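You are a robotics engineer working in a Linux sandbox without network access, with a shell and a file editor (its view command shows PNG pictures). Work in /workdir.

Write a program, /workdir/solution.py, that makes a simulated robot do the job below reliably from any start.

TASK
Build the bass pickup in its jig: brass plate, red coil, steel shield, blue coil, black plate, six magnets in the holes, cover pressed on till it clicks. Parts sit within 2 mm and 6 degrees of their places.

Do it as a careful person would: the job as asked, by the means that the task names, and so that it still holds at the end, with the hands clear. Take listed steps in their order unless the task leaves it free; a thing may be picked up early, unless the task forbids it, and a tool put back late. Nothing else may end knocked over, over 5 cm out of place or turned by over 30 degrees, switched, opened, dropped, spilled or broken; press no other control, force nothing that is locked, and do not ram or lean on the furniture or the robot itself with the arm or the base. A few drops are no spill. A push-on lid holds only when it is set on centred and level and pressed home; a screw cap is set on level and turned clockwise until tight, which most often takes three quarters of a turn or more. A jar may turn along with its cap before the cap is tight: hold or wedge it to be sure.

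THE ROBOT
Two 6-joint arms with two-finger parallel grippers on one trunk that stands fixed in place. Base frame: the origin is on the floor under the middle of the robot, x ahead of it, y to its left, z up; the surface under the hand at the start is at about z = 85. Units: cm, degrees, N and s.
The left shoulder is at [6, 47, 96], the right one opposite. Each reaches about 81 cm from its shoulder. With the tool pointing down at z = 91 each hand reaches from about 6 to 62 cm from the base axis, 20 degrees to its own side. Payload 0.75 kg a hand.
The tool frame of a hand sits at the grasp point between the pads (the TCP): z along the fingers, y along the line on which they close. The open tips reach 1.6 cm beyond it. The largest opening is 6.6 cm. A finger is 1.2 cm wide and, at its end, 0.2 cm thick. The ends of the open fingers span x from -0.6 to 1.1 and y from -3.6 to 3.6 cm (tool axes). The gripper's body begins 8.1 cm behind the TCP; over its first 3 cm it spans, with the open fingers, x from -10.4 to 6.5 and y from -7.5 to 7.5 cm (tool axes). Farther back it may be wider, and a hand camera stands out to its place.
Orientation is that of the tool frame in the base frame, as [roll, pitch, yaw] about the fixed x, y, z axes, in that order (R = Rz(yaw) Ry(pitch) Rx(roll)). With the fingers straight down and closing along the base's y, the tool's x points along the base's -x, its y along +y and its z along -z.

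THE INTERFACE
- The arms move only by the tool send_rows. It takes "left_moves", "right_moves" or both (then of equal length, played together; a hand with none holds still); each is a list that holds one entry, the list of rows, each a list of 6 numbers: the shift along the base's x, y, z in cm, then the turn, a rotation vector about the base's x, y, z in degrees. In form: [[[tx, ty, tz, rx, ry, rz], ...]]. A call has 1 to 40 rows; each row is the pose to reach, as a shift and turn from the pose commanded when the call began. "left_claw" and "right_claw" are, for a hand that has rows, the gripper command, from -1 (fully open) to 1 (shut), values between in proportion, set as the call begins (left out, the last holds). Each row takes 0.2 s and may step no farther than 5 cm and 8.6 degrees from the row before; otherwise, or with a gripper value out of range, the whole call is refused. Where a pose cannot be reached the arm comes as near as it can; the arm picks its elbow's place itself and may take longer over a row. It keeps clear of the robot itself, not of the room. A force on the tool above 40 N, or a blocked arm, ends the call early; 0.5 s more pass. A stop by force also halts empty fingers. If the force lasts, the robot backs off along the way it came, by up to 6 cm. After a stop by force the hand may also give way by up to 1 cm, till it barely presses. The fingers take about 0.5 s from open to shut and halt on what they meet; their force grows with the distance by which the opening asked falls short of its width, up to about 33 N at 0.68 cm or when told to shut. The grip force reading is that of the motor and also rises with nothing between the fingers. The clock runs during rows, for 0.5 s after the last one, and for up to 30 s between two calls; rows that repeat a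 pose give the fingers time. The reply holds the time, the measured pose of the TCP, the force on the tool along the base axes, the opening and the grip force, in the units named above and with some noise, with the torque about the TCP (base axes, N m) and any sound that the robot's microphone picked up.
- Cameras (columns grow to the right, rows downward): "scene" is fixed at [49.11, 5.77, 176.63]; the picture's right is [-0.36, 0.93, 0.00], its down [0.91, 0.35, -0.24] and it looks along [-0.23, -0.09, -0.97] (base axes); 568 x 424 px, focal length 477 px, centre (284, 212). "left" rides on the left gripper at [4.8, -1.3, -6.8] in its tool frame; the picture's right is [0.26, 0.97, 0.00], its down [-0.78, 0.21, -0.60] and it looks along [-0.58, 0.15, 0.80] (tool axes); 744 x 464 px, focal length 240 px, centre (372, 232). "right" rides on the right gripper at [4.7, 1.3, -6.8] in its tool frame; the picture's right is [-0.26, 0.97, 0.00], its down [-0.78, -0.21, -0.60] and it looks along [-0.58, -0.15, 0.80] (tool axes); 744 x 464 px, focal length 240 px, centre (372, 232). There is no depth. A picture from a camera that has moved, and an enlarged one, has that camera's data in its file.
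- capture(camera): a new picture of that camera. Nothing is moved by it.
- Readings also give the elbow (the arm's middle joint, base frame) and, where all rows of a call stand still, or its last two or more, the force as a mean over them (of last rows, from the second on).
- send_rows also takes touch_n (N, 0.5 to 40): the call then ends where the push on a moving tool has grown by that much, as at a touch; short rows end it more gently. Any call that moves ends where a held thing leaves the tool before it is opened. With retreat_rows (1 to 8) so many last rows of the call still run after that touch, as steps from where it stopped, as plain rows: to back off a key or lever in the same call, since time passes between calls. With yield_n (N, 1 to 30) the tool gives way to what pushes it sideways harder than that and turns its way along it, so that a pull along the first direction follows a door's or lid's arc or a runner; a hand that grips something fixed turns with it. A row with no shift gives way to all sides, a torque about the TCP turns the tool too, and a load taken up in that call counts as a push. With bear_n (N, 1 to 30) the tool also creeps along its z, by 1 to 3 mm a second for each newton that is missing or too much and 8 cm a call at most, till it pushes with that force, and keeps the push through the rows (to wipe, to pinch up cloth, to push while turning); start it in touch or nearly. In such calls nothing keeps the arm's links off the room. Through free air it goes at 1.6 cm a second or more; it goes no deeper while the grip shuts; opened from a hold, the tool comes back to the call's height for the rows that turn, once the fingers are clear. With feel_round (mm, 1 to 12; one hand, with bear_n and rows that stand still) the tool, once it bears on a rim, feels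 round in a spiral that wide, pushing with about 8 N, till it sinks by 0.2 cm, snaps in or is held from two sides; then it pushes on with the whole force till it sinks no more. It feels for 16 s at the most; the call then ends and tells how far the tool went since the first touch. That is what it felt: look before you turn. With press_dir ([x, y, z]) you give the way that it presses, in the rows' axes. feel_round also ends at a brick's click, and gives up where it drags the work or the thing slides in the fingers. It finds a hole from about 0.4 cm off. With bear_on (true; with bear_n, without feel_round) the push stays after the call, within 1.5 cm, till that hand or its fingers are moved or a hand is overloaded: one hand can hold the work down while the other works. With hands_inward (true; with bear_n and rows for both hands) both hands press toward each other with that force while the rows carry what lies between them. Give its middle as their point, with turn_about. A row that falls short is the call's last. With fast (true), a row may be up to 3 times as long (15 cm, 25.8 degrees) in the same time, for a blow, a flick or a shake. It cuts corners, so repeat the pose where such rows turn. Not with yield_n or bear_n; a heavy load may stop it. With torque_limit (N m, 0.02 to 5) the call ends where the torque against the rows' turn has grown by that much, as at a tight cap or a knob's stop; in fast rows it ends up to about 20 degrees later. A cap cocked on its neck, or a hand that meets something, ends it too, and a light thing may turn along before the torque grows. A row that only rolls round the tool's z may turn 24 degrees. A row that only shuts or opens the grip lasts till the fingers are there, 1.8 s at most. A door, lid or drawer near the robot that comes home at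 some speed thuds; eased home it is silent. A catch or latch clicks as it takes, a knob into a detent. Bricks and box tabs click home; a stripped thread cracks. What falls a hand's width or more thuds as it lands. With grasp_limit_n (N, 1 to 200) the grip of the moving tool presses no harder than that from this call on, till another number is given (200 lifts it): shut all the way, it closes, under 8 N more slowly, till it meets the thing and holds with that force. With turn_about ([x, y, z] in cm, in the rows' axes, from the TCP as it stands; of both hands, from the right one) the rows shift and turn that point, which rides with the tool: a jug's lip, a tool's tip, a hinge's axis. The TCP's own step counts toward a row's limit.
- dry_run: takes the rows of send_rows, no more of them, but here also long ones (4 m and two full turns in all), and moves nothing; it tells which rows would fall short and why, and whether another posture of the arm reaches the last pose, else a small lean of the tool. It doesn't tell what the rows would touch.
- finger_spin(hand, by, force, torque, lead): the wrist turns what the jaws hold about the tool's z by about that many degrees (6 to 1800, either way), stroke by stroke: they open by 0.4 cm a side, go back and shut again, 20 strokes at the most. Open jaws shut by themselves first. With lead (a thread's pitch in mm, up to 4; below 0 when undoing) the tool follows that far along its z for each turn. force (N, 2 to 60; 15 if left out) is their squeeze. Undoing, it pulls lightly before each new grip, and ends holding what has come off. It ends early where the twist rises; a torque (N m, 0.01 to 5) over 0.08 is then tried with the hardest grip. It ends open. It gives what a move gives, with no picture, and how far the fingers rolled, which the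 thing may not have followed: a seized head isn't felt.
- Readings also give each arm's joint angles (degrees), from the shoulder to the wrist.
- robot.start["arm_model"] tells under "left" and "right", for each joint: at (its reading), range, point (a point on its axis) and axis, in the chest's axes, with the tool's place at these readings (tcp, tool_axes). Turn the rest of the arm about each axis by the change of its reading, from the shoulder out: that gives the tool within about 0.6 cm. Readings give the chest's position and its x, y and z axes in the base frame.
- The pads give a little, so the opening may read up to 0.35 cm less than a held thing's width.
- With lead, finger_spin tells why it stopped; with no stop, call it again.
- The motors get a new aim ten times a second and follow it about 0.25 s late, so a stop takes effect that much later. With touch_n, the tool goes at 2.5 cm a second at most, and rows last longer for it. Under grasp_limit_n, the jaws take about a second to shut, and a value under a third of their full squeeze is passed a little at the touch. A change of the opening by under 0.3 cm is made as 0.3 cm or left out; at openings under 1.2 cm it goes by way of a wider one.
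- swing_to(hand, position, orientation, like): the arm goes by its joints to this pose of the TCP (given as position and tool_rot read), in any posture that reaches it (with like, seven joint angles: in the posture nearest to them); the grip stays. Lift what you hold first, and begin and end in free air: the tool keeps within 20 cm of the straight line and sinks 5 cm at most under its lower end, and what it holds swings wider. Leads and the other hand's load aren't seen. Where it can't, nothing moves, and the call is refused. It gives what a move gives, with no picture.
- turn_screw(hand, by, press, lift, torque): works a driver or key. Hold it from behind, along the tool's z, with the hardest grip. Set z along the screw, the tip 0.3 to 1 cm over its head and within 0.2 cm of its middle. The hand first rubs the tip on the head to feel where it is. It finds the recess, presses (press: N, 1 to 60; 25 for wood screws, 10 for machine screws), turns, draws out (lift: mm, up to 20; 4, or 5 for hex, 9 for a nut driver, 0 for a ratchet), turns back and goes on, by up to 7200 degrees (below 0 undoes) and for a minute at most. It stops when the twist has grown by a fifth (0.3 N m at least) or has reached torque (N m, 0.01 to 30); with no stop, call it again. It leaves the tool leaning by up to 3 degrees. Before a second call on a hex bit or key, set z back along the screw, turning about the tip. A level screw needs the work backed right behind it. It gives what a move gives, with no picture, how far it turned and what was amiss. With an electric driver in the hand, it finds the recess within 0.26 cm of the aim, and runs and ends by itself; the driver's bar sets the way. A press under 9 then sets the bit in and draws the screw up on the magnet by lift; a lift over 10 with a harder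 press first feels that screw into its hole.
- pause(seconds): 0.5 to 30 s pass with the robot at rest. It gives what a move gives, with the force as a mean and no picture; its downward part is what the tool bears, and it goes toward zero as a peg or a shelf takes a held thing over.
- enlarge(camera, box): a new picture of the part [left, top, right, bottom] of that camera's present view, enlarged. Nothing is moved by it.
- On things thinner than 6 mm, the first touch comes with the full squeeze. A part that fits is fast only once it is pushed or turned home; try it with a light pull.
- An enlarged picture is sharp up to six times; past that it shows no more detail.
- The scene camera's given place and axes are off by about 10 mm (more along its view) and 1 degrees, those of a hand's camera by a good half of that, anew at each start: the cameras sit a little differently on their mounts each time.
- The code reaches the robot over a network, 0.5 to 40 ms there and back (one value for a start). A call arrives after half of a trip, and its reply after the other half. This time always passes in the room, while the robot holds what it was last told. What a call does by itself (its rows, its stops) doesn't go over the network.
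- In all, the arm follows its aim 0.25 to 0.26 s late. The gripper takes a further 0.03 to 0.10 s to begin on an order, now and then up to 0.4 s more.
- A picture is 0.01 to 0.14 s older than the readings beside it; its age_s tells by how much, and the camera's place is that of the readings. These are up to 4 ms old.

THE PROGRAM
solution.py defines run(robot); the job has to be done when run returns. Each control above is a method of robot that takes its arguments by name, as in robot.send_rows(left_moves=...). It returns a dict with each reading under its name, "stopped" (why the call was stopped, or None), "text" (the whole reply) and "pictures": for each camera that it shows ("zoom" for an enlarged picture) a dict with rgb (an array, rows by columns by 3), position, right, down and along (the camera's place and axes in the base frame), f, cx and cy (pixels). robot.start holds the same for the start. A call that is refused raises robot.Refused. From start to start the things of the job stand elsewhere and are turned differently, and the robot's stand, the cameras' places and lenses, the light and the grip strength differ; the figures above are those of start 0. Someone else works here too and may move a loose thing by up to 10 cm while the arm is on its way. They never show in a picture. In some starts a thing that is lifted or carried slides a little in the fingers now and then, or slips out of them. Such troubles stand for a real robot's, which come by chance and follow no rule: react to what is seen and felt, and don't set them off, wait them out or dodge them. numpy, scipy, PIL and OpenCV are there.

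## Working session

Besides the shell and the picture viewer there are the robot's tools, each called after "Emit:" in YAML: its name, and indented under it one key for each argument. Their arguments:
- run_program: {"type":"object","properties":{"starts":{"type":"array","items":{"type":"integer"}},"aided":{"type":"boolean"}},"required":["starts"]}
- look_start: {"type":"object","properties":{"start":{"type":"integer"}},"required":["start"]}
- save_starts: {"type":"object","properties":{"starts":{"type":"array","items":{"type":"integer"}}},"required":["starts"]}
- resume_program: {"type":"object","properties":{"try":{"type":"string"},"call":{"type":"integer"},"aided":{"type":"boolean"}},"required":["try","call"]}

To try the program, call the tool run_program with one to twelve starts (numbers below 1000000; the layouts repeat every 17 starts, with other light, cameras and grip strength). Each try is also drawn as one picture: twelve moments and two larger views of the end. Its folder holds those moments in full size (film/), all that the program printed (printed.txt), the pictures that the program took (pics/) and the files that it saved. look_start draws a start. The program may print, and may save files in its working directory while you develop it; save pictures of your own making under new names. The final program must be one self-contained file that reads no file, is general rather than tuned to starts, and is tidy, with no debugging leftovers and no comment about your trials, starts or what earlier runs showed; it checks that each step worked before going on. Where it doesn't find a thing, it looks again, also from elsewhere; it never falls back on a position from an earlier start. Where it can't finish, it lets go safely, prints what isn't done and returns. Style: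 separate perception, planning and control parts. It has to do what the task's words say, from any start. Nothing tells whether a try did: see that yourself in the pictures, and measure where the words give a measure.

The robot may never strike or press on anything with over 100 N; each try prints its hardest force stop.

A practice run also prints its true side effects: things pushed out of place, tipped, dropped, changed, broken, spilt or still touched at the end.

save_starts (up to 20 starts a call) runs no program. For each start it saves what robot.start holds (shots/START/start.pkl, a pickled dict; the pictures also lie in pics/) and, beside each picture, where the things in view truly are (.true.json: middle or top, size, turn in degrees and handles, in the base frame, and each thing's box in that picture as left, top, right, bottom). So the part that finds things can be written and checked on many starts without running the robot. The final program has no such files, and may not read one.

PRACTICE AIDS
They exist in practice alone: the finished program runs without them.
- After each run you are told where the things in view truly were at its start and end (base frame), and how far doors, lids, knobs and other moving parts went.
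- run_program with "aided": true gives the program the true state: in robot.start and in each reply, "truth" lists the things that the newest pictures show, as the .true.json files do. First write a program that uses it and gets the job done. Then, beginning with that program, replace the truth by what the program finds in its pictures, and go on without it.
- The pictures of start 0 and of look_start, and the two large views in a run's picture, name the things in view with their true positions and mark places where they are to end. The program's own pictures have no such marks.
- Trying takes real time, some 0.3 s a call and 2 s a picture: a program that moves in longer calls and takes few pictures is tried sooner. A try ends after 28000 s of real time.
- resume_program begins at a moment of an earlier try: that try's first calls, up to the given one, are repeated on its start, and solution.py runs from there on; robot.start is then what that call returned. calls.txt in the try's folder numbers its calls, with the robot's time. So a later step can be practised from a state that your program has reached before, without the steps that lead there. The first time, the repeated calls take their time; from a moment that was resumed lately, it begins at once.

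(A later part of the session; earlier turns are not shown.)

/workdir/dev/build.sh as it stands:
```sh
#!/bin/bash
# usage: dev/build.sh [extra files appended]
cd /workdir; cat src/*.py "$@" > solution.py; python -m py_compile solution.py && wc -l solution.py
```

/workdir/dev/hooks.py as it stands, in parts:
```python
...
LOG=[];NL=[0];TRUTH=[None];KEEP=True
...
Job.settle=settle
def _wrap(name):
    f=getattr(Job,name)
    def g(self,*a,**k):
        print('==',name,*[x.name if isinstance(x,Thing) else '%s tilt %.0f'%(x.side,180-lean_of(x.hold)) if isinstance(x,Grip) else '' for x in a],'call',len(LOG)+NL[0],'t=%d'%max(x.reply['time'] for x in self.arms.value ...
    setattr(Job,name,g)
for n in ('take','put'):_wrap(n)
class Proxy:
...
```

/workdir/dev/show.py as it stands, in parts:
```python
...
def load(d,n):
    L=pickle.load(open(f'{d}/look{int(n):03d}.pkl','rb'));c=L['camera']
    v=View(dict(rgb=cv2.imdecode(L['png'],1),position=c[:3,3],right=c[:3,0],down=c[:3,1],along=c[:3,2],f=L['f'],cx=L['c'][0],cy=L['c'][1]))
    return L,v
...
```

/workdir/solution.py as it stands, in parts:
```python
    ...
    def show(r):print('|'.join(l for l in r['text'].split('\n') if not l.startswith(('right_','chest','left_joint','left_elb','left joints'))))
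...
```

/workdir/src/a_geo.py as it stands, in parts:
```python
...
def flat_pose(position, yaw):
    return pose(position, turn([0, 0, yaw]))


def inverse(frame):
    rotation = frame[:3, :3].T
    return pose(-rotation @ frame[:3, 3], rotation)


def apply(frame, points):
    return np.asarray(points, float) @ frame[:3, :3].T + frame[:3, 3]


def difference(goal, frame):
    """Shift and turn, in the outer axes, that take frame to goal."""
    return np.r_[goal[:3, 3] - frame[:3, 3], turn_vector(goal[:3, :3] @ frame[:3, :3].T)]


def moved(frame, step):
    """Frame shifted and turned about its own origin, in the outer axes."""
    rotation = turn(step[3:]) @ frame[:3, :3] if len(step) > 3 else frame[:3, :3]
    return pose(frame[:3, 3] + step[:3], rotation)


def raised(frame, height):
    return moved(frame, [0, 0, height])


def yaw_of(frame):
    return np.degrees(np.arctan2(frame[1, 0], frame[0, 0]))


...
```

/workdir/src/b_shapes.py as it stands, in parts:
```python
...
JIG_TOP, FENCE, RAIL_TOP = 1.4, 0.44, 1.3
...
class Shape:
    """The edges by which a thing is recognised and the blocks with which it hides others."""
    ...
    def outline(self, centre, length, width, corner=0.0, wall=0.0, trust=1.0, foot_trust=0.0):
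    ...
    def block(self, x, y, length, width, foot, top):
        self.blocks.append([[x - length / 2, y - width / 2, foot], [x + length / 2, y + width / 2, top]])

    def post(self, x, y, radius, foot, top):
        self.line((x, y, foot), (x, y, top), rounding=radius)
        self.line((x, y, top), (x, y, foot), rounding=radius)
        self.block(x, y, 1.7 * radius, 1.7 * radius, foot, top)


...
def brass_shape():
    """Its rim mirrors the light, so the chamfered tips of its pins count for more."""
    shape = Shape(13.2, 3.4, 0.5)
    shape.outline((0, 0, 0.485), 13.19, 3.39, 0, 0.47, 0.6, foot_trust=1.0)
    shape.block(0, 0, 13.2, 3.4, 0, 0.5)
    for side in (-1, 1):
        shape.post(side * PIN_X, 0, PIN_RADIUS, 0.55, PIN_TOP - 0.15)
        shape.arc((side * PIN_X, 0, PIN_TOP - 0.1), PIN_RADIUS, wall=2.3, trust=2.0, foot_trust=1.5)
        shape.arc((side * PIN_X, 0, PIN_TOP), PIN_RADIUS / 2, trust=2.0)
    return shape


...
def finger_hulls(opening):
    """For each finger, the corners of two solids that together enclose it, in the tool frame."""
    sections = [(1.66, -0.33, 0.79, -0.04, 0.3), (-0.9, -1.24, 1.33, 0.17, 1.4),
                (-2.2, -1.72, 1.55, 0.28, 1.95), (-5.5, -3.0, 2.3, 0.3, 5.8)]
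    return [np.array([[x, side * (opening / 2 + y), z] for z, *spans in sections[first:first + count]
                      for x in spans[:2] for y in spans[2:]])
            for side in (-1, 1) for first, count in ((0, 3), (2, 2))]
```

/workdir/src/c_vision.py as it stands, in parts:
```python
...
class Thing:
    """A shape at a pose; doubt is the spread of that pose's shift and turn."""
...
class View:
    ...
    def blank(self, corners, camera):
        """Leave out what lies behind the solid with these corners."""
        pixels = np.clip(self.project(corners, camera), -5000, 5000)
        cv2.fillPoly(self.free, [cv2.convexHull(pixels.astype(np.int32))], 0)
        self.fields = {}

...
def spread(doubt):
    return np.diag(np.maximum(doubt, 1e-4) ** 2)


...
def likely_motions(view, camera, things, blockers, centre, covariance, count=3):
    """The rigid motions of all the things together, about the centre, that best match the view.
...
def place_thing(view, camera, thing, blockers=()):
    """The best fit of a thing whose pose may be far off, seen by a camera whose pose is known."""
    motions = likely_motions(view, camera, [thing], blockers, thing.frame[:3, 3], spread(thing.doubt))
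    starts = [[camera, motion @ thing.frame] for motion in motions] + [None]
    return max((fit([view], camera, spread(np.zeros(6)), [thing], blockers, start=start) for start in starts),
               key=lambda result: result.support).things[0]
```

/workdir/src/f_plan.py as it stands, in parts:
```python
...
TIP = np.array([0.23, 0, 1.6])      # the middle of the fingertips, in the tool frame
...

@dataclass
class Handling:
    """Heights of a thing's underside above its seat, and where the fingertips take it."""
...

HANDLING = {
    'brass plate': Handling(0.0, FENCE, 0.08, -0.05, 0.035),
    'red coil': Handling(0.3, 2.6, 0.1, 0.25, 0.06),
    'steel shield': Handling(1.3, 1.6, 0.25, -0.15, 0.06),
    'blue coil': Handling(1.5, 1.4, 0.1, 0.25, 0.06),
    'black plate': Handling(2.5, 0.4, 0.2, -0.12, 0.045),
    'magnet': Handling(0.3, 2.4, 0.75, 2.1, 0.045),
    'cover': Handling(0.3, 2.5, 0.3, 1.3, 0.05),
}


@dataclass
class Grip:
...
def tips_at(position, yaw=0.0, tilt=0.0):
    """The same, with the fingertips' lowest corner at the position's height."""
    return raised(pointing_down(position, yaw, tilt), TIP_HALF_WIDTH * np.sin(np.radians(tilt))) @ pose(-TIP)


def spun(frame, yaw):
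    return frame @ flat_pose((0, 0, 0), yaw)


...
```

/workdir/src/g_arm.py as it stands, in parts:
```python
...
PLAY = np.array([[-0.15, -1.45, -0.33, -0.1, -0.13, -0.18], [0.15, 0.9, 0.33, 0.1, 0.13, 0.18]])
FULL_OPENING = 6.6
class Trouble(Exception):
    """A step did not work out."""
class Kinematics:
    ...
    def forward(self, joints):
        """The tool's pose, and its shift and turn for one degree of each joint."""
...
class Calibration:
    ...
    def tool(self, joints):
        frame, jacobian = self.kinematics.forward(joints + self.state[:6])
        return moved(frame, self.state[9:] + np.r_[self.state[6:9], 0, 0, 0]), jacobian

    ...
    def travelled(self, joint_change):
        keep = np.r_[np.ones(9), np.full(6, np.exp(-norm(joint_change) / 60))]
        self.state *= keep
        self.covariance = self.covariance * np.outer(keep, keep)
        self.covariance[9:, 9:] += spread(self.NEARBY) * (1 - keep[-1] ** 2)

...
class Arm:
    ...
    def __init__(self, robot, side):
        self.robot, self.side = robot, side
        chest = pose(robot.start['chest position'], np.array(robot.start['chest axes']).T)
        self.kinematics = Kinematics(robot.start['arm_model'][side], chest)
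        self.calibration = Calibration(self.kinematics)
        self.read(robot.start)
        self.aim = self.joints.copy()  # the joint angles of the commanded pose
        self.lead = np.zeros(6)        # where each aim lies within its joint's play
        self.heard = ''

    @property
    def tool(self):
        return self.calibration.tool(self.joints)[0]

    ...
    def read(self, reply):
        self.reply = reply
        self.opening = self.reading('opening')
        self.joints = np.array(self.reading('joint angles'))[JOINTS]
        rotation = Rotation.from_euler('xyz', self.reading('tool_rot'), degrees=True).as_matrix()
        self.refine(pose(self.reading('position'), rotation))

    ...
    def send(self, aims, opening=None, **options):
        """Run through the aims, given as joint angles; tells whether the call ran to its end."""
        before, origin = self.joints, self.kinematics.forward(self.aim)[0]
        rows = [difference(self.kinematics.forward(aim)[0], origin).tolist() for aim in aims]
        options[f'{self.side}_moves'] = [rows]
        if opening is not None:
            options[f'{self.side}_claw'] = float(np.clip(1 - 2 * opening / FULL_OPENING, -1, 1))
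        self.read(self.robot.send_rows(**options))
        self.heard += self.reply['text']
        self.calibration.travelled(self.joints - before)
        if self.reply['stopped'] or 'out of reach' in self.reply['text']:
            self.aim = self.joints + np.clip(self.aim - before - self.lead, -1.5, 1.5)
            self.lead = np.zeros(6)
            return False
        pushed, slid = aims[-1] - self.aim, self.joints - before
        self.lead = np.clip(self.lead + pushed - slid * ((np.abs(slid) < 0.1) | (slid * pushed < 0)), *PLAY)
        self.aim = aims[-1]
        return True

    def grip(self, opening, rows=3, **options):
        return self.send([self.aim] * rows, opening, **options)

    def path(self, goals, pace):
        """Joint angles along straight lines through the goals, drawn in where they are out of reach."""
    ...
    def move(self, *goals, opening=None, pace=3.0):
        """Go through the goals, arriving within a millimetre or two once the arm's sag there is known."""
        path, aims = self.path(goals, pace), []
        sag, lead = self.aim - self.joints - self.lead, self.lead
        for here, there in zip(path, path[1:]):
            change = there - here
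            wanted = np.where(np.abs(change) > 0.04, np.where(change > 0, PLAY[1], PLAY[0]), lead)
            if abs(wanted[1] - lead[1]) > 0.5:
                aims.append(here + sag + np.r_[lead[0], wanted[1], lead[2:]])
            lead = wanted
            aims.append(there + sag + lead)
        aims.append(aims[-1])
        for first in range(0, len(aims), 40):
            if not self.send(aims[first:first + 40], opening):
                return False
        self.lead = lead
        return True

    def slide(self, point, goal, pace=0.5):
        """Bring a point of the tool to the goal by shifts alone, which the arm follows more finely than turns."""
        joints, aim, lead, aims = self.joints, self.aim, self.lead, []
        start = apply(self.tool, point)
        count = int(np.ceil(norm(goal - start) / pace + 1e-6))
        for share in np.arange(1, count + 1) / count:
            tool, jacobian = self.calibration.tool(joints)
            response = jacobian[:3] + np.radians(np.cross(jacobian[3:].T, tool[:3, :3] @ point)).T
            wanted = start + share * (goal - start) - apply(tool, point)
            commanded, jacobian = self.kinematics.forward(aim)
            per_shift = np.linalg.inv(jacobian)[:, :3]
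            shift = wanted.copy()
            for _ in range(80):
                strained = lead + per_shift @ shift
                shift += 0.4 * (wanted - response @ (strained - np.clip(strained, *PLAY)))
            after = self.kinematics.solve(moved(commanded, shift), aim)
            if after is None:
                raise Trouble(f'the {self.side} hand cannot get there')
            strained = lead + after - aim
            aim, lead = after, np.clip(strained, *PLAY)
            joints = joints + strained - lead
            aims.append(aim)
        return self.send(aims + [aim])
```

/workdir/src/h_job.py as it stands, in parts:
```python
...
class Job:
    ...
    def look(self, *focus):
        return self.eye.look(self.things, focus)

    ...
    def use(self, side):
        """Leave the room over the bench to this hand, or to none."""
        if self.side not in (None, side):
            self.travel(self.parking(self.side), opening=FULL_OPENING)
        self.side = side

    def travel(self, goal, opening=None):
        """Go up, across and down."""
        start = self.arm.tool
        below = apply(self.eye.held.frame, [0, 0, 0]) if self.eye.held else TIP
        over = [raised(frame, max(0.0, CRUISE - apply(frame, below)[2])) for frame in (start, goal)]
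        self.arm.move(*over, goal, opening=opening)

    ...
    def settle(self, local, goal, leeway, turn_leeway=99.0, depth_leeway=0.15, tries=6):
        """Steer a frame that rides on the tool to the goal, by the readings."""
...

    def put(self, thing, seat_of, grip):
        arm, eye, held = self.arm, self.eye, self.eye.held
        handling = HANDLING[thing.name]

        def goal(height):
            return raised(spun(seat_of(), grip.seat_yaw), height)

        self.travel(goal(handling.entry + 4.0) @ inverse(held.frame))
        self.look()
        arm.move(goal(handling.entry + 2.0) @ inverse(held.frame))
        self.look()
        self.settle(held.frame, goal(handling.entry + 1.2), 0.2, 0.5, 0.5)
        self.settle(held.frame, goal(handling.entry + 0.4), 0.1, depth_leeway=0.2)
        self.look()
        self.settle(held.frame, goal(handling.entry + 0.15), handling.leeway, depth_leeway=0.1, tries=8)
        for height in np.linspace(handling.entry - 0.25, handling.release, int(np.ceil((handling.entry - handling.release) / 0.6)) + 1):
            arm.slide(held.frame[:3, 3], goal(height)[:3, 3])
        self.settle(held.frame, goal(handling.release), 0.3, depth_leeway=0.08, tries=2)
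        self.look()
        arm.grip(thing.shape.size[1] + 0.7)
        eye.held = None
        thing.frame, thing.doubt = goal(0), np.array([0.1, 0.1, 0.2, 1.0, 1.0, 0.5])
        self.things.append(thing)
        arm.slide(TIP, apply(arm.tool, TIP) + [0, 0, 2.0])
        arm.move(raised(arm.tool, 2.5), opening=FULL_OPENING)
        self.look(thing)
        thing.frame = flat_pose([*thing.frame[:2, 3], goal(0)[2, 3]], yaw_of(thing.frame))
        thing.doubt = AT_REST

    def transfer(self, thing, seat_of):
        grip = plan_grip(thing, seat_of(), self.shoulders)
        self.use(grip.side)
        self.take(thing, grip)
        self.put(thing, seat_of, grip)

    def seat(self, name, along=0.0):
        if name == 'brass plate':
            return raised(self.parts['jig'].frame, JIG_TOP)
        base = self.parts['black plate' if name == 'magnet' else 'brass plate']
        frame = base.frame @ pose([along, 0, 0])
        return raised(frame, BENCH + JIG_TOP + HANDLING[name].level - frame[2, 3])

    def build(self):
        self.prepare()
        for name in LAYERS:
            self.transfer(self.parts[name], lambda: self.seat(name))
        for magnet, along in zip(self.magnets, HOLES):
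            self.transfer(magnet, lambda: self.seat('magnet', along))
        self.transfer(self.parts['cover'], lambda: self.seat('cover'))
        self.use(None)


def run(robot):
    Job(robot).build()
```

View /workdir/dev/a.png

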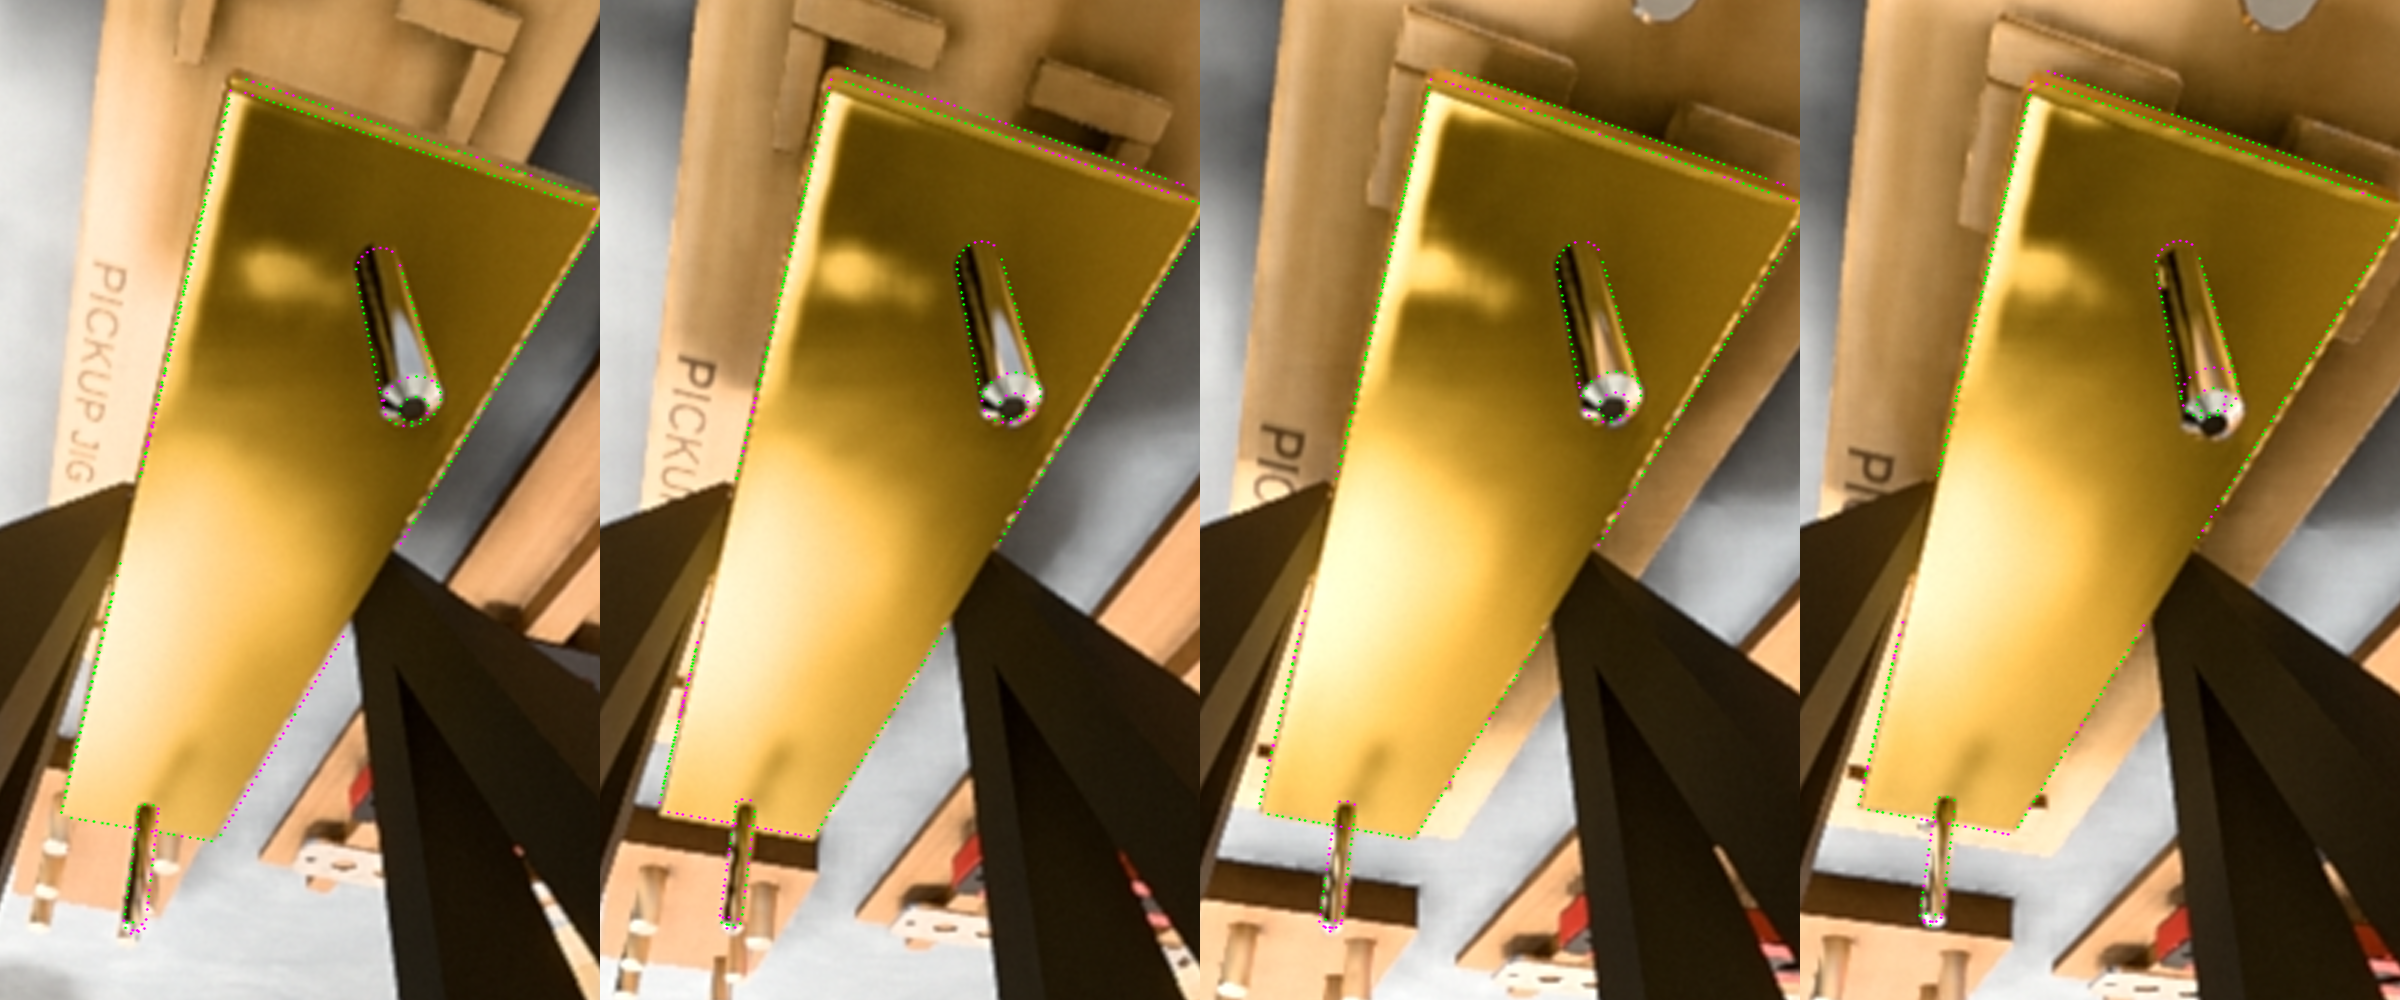

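```bash
cd /workdir && cat > dev/t7.py <<'E'
import sys;sys.argv=sys.argv[:1];exec(open('dev/show.py').read())
np.set_printoptions(precision=2,suppress=True,linewidth=220)
T10=pickle.load(open('dev/T10.pkl','rb'));D=[]
for n in (8,9,10,11):
    L,v=load('runs/012_start0',n)
    for h in finger_hulls(L['opening']):v.blank(h,L['mount'])
    D.append((L,v,T10 if n<11 else moved(T10,[0.01,0,0,-.1,1.3,0])))
def shape(rim,foot,post,cone,base,tip):
    s=Shape(13.2,3.4,.5);s.outline((0,0,.485),13.19,3.39,0,.47,rim,foot_trust=foot);s.block(0,0,13.2,3.4,0,.5)
    for side in(-1,1):
        n=len(s.edges);s.post(side*PIN_X,0,PIN_RADIUS,.55,PIN_TOP-.15);s.edges[n:,10]=post
        s.arc((side*PIN_X,0,PIN_TOP-.1),PIN_RADIUS,wall=2.3,trust=cone,foot_trust=base);s.arc((side*PIN_X,0,PIN_TOP),PIN_RADIUS/2,trust=tip)
    return s
for P in[(.6,1,1,2,1.5,2),(.6,.6,1,2,1.5,2),(.6,.6,1,5,1.5,5),(.6,.6,.6,5,3,5),(.6,1,.6,8,3,4),(.6,.6,1,4,2,8)]:
    S=shape(*P);rng=np.random.default_rng(0);E=[];t0=time.time();su=[]
    for L,v,T in D:
        for k in range(8):
            t=place_thing(v,L['mount'],Thing('b',moved(T,rng.normal(size=6)*GRASPED*.7),GRASPED,S));su.append(t.support)
            E.append((apply(inverse(T)@t.frame,[[6.6,0,0],[-6.6,0,0]])-[[6.6,0,0],[-6.6,0,0]]).ravel()[[0,1,4,2,5]])
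    E=np.array(E);print(P,'mean',E.mean(0),'sd',E.std(0),'max',np.abs(E).max(0),'sup %.2f'%np.mean(su),'%.2fs'%((time.time()-t0)/32))
E
python dev/t7.py
```

```text
(0.6, 1, 1, 2, 1.5, 2) mean [ 0.03 -0.01  0.05  0.01 -0.04] sd [0.04 0.04 0.01 0.07 0.08] max [0.1  0.07 0.06 0.22 0.25] sup 0.74 0.08s
(0.6, 0.6, 1, 2, 1.5, 2) mean [ 0.02 -0.02  0.04  0.01 -0.02] sd [0.04 0.03 0.01 0.05 0.07] max [0.09 0.08 0.06 0.16 0.23] sup 0.72 0.07s
(0.6, 0.6, 1, 5, 1.5, 5) mean [ 0.01 -0.01  0.03  0.    0.01] sd [0.04 0.03 0.02 0.08 0.05] max [0.09 0.07 0.06 0.23 0.12] sup 0.69 0.07s
(0.6, 0.6, 0.6, 5, 3, 5) mean [ 0.01 -0.02  0.03  0.01  0.02] sd [0.04 0.06 0.02 0.09 0.05] max [0.08 0.28 0.06 0.23 0.12] sup 0.68 0.07s
(0.6, 1, 0.6, 8, 3, 4) mean [ 0.03 -0.01  0.04  0.03 -0.02] sd [0.06 0.05 0.02 0.1  0.08] max [0.18 0.1  0.06 0.29 0.25] sup 0.68 0.08s
(0.6, 0.6, 1, 4, 2, 8) mean [ 0.02 -0.01  0.03  0.01 -0.01] sd [0.04 0.06 0.02 0.1  0.05] max [0.09 0.31 0.08 0.22 0.2 ] sup 0.69 0.06s
```

```bash
cd /workdir && python - <<'E'
s=open('dev/t7.py').read()
s=s.replace("for P in[(.6,1,1,2,1.5,2),(.6,.6,1,2,1.5,2),(.6,.6,1,5,1.5,5),(.6,.6,.6,5,3,5),(.6,1,.6,8,3,4),(.6,.6,1,4,2,8)]:","""def place_thing(view,camera,thing):
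    motions = likely_motions(view, camera, [thing], [], thing.frame[:3, 3], spread(thing.doubt),CN)
    starts = [[camera, motion @ thing.frame] for motion in motions] + [None]
    return max((fit([view], camera, spread(np.zeros(6)), [thing], [], start=start,reaches=RE) for start in starts),key=lambda result: result.support).things[0]
for P,CN,RE in[(P,c,r) for P in[(.6,.6,1,2,1.5,2),(.6,.6,1,4,1.5,4)] for c,r in[(10,(4,3,2,1.5)),(10,(3,2,2,1.5,1.5)),(20,(3,2,1.5,1.5))]]:""").replace("print(P,","print(P,CN,RE,")
open('dev/t7.py','w').write(s)
E
python dev/t7.py
```

```text
(0.6, 0.6, 1, 2, 1.5, 2) 10 (4, 3, 2, 1.5) mean [ 0.02 -0.02  0.04  0.01 -0.01] sd [0.04 0.03 0.01 0.04 0.07] max [0.09 0.08 0.06 0.16 0.23] sup 0.73 0.15s
(0.6, 0.6, 1, 2, 1.5, 2) 10 (3, 2, 2, 1.5, 1.5) mean [ 0.01 -0.01  0.03  0.01 -0.02] sd [0.05 0.04 0.02 0.06 0.09] max [0.09 0.08 0.06 0.22 0.23] sup 0.72 0.18s
(0.6, 0.6, 1, 2, 1.5, 2) 20 (3, 2, 1.5, 1.5) mean [ 0.01 -0.02  0.03  0.01 -0.01] sd [0.05 0.04 0.02 0.07 0.08] max [0.09 0.09 0.06 0.22 0.21] sup 0.72 0.25s
(0.6, 0.6, 1, 4, 1.5, 4) 10 (4, 3, 2, 1.5) mean [ 0.02 -0.    0.03 -0.    0.  ] sd [0.04 0.03 0.02 0.08 0.05] max [0.09 0.07 0.07 0.22 0.12] sup 0.70 0.15s
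(0.6, 0.6, 1, 4, 1.5, 4) 10 (3, 2, 2, 1.5, 1.5) mean [ 0.02 -0.01  0.03  0.01 -0.  ] sd [0.05 0.03 0.02 0.08 0.07] max [0.09 0.07 0.06 0.22 0.23] sup 0.70 0.18s
(0.6, 0.6, 1, 4, 1.5, 4) 20 (3, 2, 1.5, 1.5) mean [ 0.01 -0.01  0.03 -0.   -0.  ] sd [0.05 0.04 0.02 0.08 0.07] max [0.09 0.07 0.06 0.22 0.22] sup 0.69 0.29s
```

```bash
cd /workdir
python - <<'E'
p='src/b_shapes.py';s=open(p).read()
s=s.replace("0.47, 0.6, foot_trust=1.0)","0.47, 0.6, foot_trust=0.6)").replace("wall=2.3, trust=2.0, foot_trust=1.5","wall=2.3, trust=4.0, foot_trust=1.5").replace("PIN_RADIUS / 2, trust=2.0","PIN_RADIUS / 2, trust=4.0")
open(p,'w').write(s)
p='src/f_plan.py';s=open(p).read()
a=s.index("HANDLING = {");b=s.index("@dataclass\nclass Grip")
s=s[:a]+'''HANDLING = {
    'brass plate': Handling(0.0, FENCE, 0.04, 0.1, 0.03),
    'red coil': Handling(0.5, 2.4, 0.1, 0.25, 0.05),
    'steel shield': Handling(1.5, 1.4, 0.25, -0.15, 0.05),
    'blue coil': Handling(1.7, 1.2, 0.1, 0.25, 0.05),
    'black plate': Handling(2.7, 0.2, 0.08, -0.06, 0.035),
    'magnet': Handling(0.5, 2.4, 0.85, 2.1, 0.04),
    'cover': Handling(0.5, 2.4, 0.4, 1.3, 0.05),
}


'''+s[b:]
open(p,'w').write(s)
p='src/g_arm.py';s=open(p).read()
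s=s.replace("""        self.aim = self.joints.copy()  # the joint angles of the commanded pose
        self.lead = np.zeros(6)        # where each aim lies within its joint's play
        self.heard = ''
""","""        self.lead = np.zeros(6)  # where each joint's aim lies within its play
        self.heard = ''

    @property
    def aim(self):
        return self.joints + self.lead
""")
a=s.index("        before, origin = self.joints, self.kin");b=s.index("    def grip(")
s=s[:a]+'''        before, pushed, origin = self.joints, aims[-1] - self.aim, self.kinematics.forward(self.aim)[0]
        rows = [difference(self.kinematics.forward(aim)[0], origin).tolist() for aim in aims]
        options[f'{self.side}_moves'] = [rows]
        if opening is not None:
            options[f'{self.side}_claw'] = float(np.clip(1 - 2 * opening / FULL_OPENING, -1, 1))
        self.read(self.robot.send_rows(**options))
        self.heard += self.reply['text']
        slid = self.joints - before
        self.calibration.travelled(slid)
        if self.reply['stopped'] or 'out of reach' in self.reply['text']:
            self.lead = np.zeros(6)
            return False
        self.lead = np.clip(self.lead + pushed - slid * ((np.abs(slid) < 0.1) | (slid * pushed < 0)), *PLAY)
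        return True

    def nudge(self, steps, **options):
        """Shift and turn the commanded pose by each of the steps, whatever the arm makes of it."""
        commanded = self.kinematics.forward(self.aim)[0]
        return self.send([self.solve(moved(commanded, step), self.aim) for step in steps], **options)

    def solve(self, goal, near):
        joints = self.kinematics.solve(goal, near)
        if joints is None:
            raise Trouble(f'the {self.side} hand cannot get there')
        return joints

'''+s[b:]
s=s.replace("""        path, aims = self.path(goals, pace), []
        sag, lead = self.aim - self.joints - self.lead, self.lead
""","""        path, aims, lead = self.path(goals, pace), [], self.lead
""").replace("here + sag + np","here + np").replace("there + sag + lead","there + lead")
s=s.replace("""            after = self.kinematics.solve(moved(commanded, shift), aim)
            if after is None:
                raise Trouble(f'the {self.side} hand cannot get there')
""","""            after = self.solve(moved(commanded, shift), aim)
""")
open(p,'w').write(s)
p='src/h_job.py';s=open(p).read()
a=s.index("    def put(self");b=s.index("    def transfer(")
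s=s[:a]+'''    def sink(self, goal):
        """Lower the held thing to the goal in short steps; tells how far it still hangs above it."""
        arm, point, strain = self.arm, self.eye.held.frame[:3, 3], 0.0
        error = goal[:3, 3] - apply(arm.tool, point)
        while error[2] < -0.05 and strain < 0.5:
            step = np.r_[0.5 * error[:2], max(error[2], -0.4) - 0.03]
            arm.slide(point, apply(arm.tool, point) + step)
            before, error = error, goal[:3, 3] - apply(arm.tool, point)
            sunk = error[2] - before[2]
            strain = 0.0 if sunk > -0.6 * step[2] else strain - step[2] - sunk
        return -error[2]

    def wiggle(self, seat):
        """Rub the held thing to and fro over its seat, so that it drops in."""
        sways = [(0.4, 0), (-0.4, 0), (0, 0.35), (0, -0.35), (0.3, 0.3), (-0.3, -0.3), (0, 0), (0, 0)]
        self.arm.nudge([seat[:3, :2] @ sway for sway in sways for _ in range(2)])

    def ends_above(self, seat):
        """The heights of the held thing's two ends above the seat."""
        held = self.eye.held
        ends = np.outer([1, -1], [held.shape.size[0] / 2, 0, 0])
        return apply(inverse(seat) @ self.arm.tool @ held.frame, ends)[:, 2]

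    def insert(self, seat, handling):
        arm, held = self.arm, self.eye.held
        self.settle(held.frame, raised(seat, handling.entry + 1.2), 0.2, 0.4, 0.5)
        self.settle(held.frame, raised(seat, handling.entry + 0.45), 0.1, depth_leeway=0.2)
        self.look()
        self.settle(held.frame, raised(seat, handling.entry + 0.2), handling.leeway, depth_leeway=0.1, tries=8)
        begun = max(handling.release, handling.entry - 0.55)
        self.sink(raised(seat, begun))
        self.look()
        if held.name == 'brass plate' and self.ends_above(seat).max() > 0.2:
            self.wiggle(seat)
            self.sink(raised(seat, begun))
            self.look()
        if self.ends_above(seat).max() > begun + 0.25:
            return False
        if begun > handling.release:
            self.sink(raised(seat, handling.release))
            self.look()
        return True

    def put(self, thing, seat_of, grip):
        arm, eye, held = self.arm, self.eye, self.eye.held
        handling = HANDLING[thing.name]

        def goal(height):
            return raised(spun(seat_of(), grip.seat_yaw), height)

        self.travel(goal(handling.entry + 4.0) @ inverse(held.frame))
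        self.look()
        for _ in range(5):
            arm.move(goal(handling.entry + 2.0) @ inverse(held.frame))
            self.look()
            if self.insert(goal(0), handling):
                break
            arm.slide(TIP, apply(arm.tool, TIP) + [0, 0, 1.5])
        arm.grip(thing.shape.size[1] + 0.7)
        eye.held = None
        thing.frame, thing.doubt = goal(0), np.array([0.1, 0.1, 0.2, 1.0, 1.0, 0.5])
        self.things.append(thing)
        arm.slide(TIP, apply(arm.tool, TIP) + [0, 0, 2.0])
        arm.move(raised(arm.tool, 2.5), opening=FULL_OPENING)
        self.look(thing)
        thing.frame = flat_pose([*thing.frame[:2, 3], goal(0)[2, 3]], yaw_of(thing.frame))
        thing.doubt = AT_REST

    def press(self):
        arm, cover = self.arm, self.parts['cover']
        spot = tips_at(apply(cover.frame, [0, 0, 2.7]), yaw_of(cover.frame), 0)
        self.travel(raised(spot, 3), opening=2.2)
        self.look()
        self.settle(np.eye(4), raised(spot, 0.7), 0.1, 1.0, 0.2)
        for force in (8, 14, 22, 30):
            arm.heard = ''
            arm.nudge([np.zeros(3)] * 10, bear_n=force, press_dir=[0, 0, -1])
            if 'click' in arm.heard:
                break
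        arm.move(raised(arm.tool, 5))
        self.look(cover)

'''+s[b:]
s=s.replace("        self.use(None)\n\n\ndef run","        self.press()\n        self.use(None)\n\n\ndef run")
open(p,'w').write(s)
p='dev/hooks.py';s=open(p).read()
s=s.replace("def _wrap(name):","""_sink=Job.sink
def sink(self,goal):
    n=len(LOG);r=_sink(self,goal);print('  sink n=%d'%(len(LOG)-n),difference(goal,self.arm.tool@self.eye.held.frame));return r
Job.sink=sink
_ea=Job.ends_above
def ea(self,seat):
    r=_ea(self,seat);print('  ends',r,difference(seat,self.arm.tool@self.eye.held.frame));return r
Job.ends_above=ea
def _wrap(name):""").replace("for n in ('take','put')","for n in ('take','put','press','wiggle')")
open(p,'w').write(s)
E
dev/build.sh dev/hooks.py
```

```text
1313 solution.py
```

Emit:
run_program:
  starts: [0]
  aided: true

```text
start 0: the program ran to its end; ended at 717 s after 606 calls; force stops 0; side effects: none; picture: runs/015_start0/film.png
truly, at the start (base frame, cm): brass plate middle [48.1, 5.5, 87.7], turned 1.0 degrees; red coil middle [48.2, -7.3, 86.8], turned 1.0 degrees; steel shield middle [48.3, -13.5, 86.4], turned 1.0 degrees; blue coil middle [48.1, 11.9, 86.8], turned 1.0 degrees; black plate middle [48.2, -1.1, 86.4], turned 1.0 degrees; pole magnet middle [33.2, -12.6, 86.9], turned -90.0 degrees; pole magnet middle [33.2, -16.6, 86.9], turned -90.0 degrees; pole magnet middle [33.2, -20.6, 86.9], turned -90.0 degrees; pole magnet middle [37.0, -12.6, 86.9], turned -90.0 degrees; pole magnet middle [37.0, -16.6, 86.9], turned -90.0 degrees; pole magnet middle [37.0, -20.6, 86.9], turned -90.0 degrees; pickup cover middle [48.0, 18.5, 87.6], turned 1.0 degrees; magnet rack middle [35.1, -16.6, 85.7], turned -90.0 degrees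; pickup parts rack middle [48.1, 2.3, 85.6], turned -89.0 degrees; sanding block middle [63.0, -1.0, 86.5], turned -10.0 degrees; felt buffing block middle [63.0, -13.0, 86.5], turned -78.0 degrees
truly, at the end (base frame, cm): brass plate middle [34.6, 4.0, 87.8], turned -90.0 degrees; black plate middle [34.6, 4.0, 89.2], turned 90.0 degrees; pole magnet middle [34.6, 8.2, 88.3], turned -79.0 degrees; pole magnet middle [34.6, 6.5, 88.3], turned -64.0 degrees; pole magnet middle [34.6, 4.8, 88.3], turned -70.0 degrees; pole magnet middle [34.6, 3.1, 88.3], turned -75.0 degrees; pole magnet middle [34.6, 1.4, 88.3], turned -74.0 degrees; pole magnet middle [34.6, -0.3, 88.3], turned -75.0 degrees; pickup cover middle [34.6, 4.0, 88.3], turned -90.0 degrees; magnet rack middle [35.1, -16.6, 85.7], turned -91.0 degrees
 0.03 -0.06  0.02  0.37  0.45  0.11]
  settle (0.15,) n=1 True [ 0.03 -0.06 -0.88  0.37  0.45  0.11] -> [ 0.05  0.02 -0.01  0.75  1.02 -0.11]
  L127 l ok=1 d=[-0.01 -0.02  0.02  0.09  0.15 -0.01] cov:780/97 moved [ 0.01  0.01 -0.   -0.   -0.    0.01]
  settle (0.15,) n=2 True [ 0.06  0.05 -1.56  0.68  0.88 -0.14] -> [ 0.07 -0.03  0.14  1.22  1.59 -0.23]
  settle (0.15,) n=0 True [ 0.07 -0.03 -0.01  1.22  1.59 -0.23] -> [ 0.07 -0.03 -0.01  1.22  1.59 -0.23]
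  shut: opening 3.27 force 33.4
== put cover  left tilt 0 call 564 t=668
  L128 l ok=1 d=[ 0.08 -0.02 -0.04 -0.12 -0.16  0.05] jig:429/85 held 891/78 [ 0.01  0.02  0.02  0.25 -0.24  0.18]
  L129 l ok=1 d=[ 0.01 -0.02  0.02  0.01  0.03  0.01] jig:457/87 held 888/86 [-0.   -0.    0.   -0.01  0.03 -0.04]
  settle (0.2, 0.4, 0.5) n=1 True [ 0.02 -0.1  -0.96 -0.19 -0.27  0.23] -> [-0.04  0.09  0.05  0.38  0.09  0.17]
  settle (0.1,) n=1 True [-0.04  0.09 -0.7   0.38  0.09  0.17] -> [-0.03  0.04 -0.02  0.53  0.23  0.15]
  L130 l ok=1 d=[ 0.01  0.01  0.02  0.03  0.01 -0.01] jig:472/88 held 887/85 [-0.   -0.    0.01  0.04  0.02 -0.01]
  settle (0.05,) n=3 True [ 0.1  -0.12 -0.26  0.26  0.06  0.17] -> [-0.   -0.02 -0.04  0.54  0.24  0.16]
  sink n=4 [-0.01  0.09  0.07  1.33  0.85  0.14]
  L131 l ok=1 d=[ 0.   -0.    0.01  0.02  0.02 -0.02] jig:485/90 held 892/88 [-0.   -0.   -0.01  0.03 -0.29 -0.06]
  ends [1.91 1.6 ] [ 0.12 -0.07 -1.76  1.37  0.64  0.13]
  sink n=4 [-0.02  0.09  0.05  2.35  1.34  0.22]
  L132 l ok=1 d=[ 0.03 -0.02  0.01 -0.02  0.04 -0.  ] jig:508/88 held 891/88 [-0.    0.    0.    0.02 -0.09 -0.04]
  L133 l ok=1 d=[ 0.    0.   -0.04  0.02  0.11 -0.01] jig:739/90 cov:700/89 moved [-0.02  0.04  0.11 -0.43 -0.22 -0.08]
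== press call 588 t=693
  L134 l ok=1 d=[-0.02 -0.   -0.04 -0.08 -0.22 -0.04] jig:493/90
  settle (0.1, 1.0, 0.2) n=2 True [ 0.09  0.01 -2.17  0.04  0.26  0.27] -> [0.05 0.02 0.03 0.48 0.53 0.19]
  !! {'bear_n': 8, 'press_dir': [0, 0, -1]} None left joints allow a turn about the tool's z of: [140.0, -200.0]
  !! {'bear_n': 14, 'press_dir': [0, 0, -1]} None left joints allow a turn about the tool's z of: [140.0, -200.0]
  !! {'bear_n': 22, 'press_dir': [0, 0, -1]} None left joints allow a turn about the tool's z of: [140.0, -200.0]|heard: snap
  !! {'bear_n': 30, 'press_dir': [0, 0, -1]} None left joints allow a turn about the tool's z of: [140.0, -200.0]
  L135 l ok=1 d=[ 0.    0.   -0.    0.08  0.03  0.03] jig:490/92 mag:102/51 cov:627/96 moved [ 0.04 -0.09  0.   -0.    0.    0.09]
```

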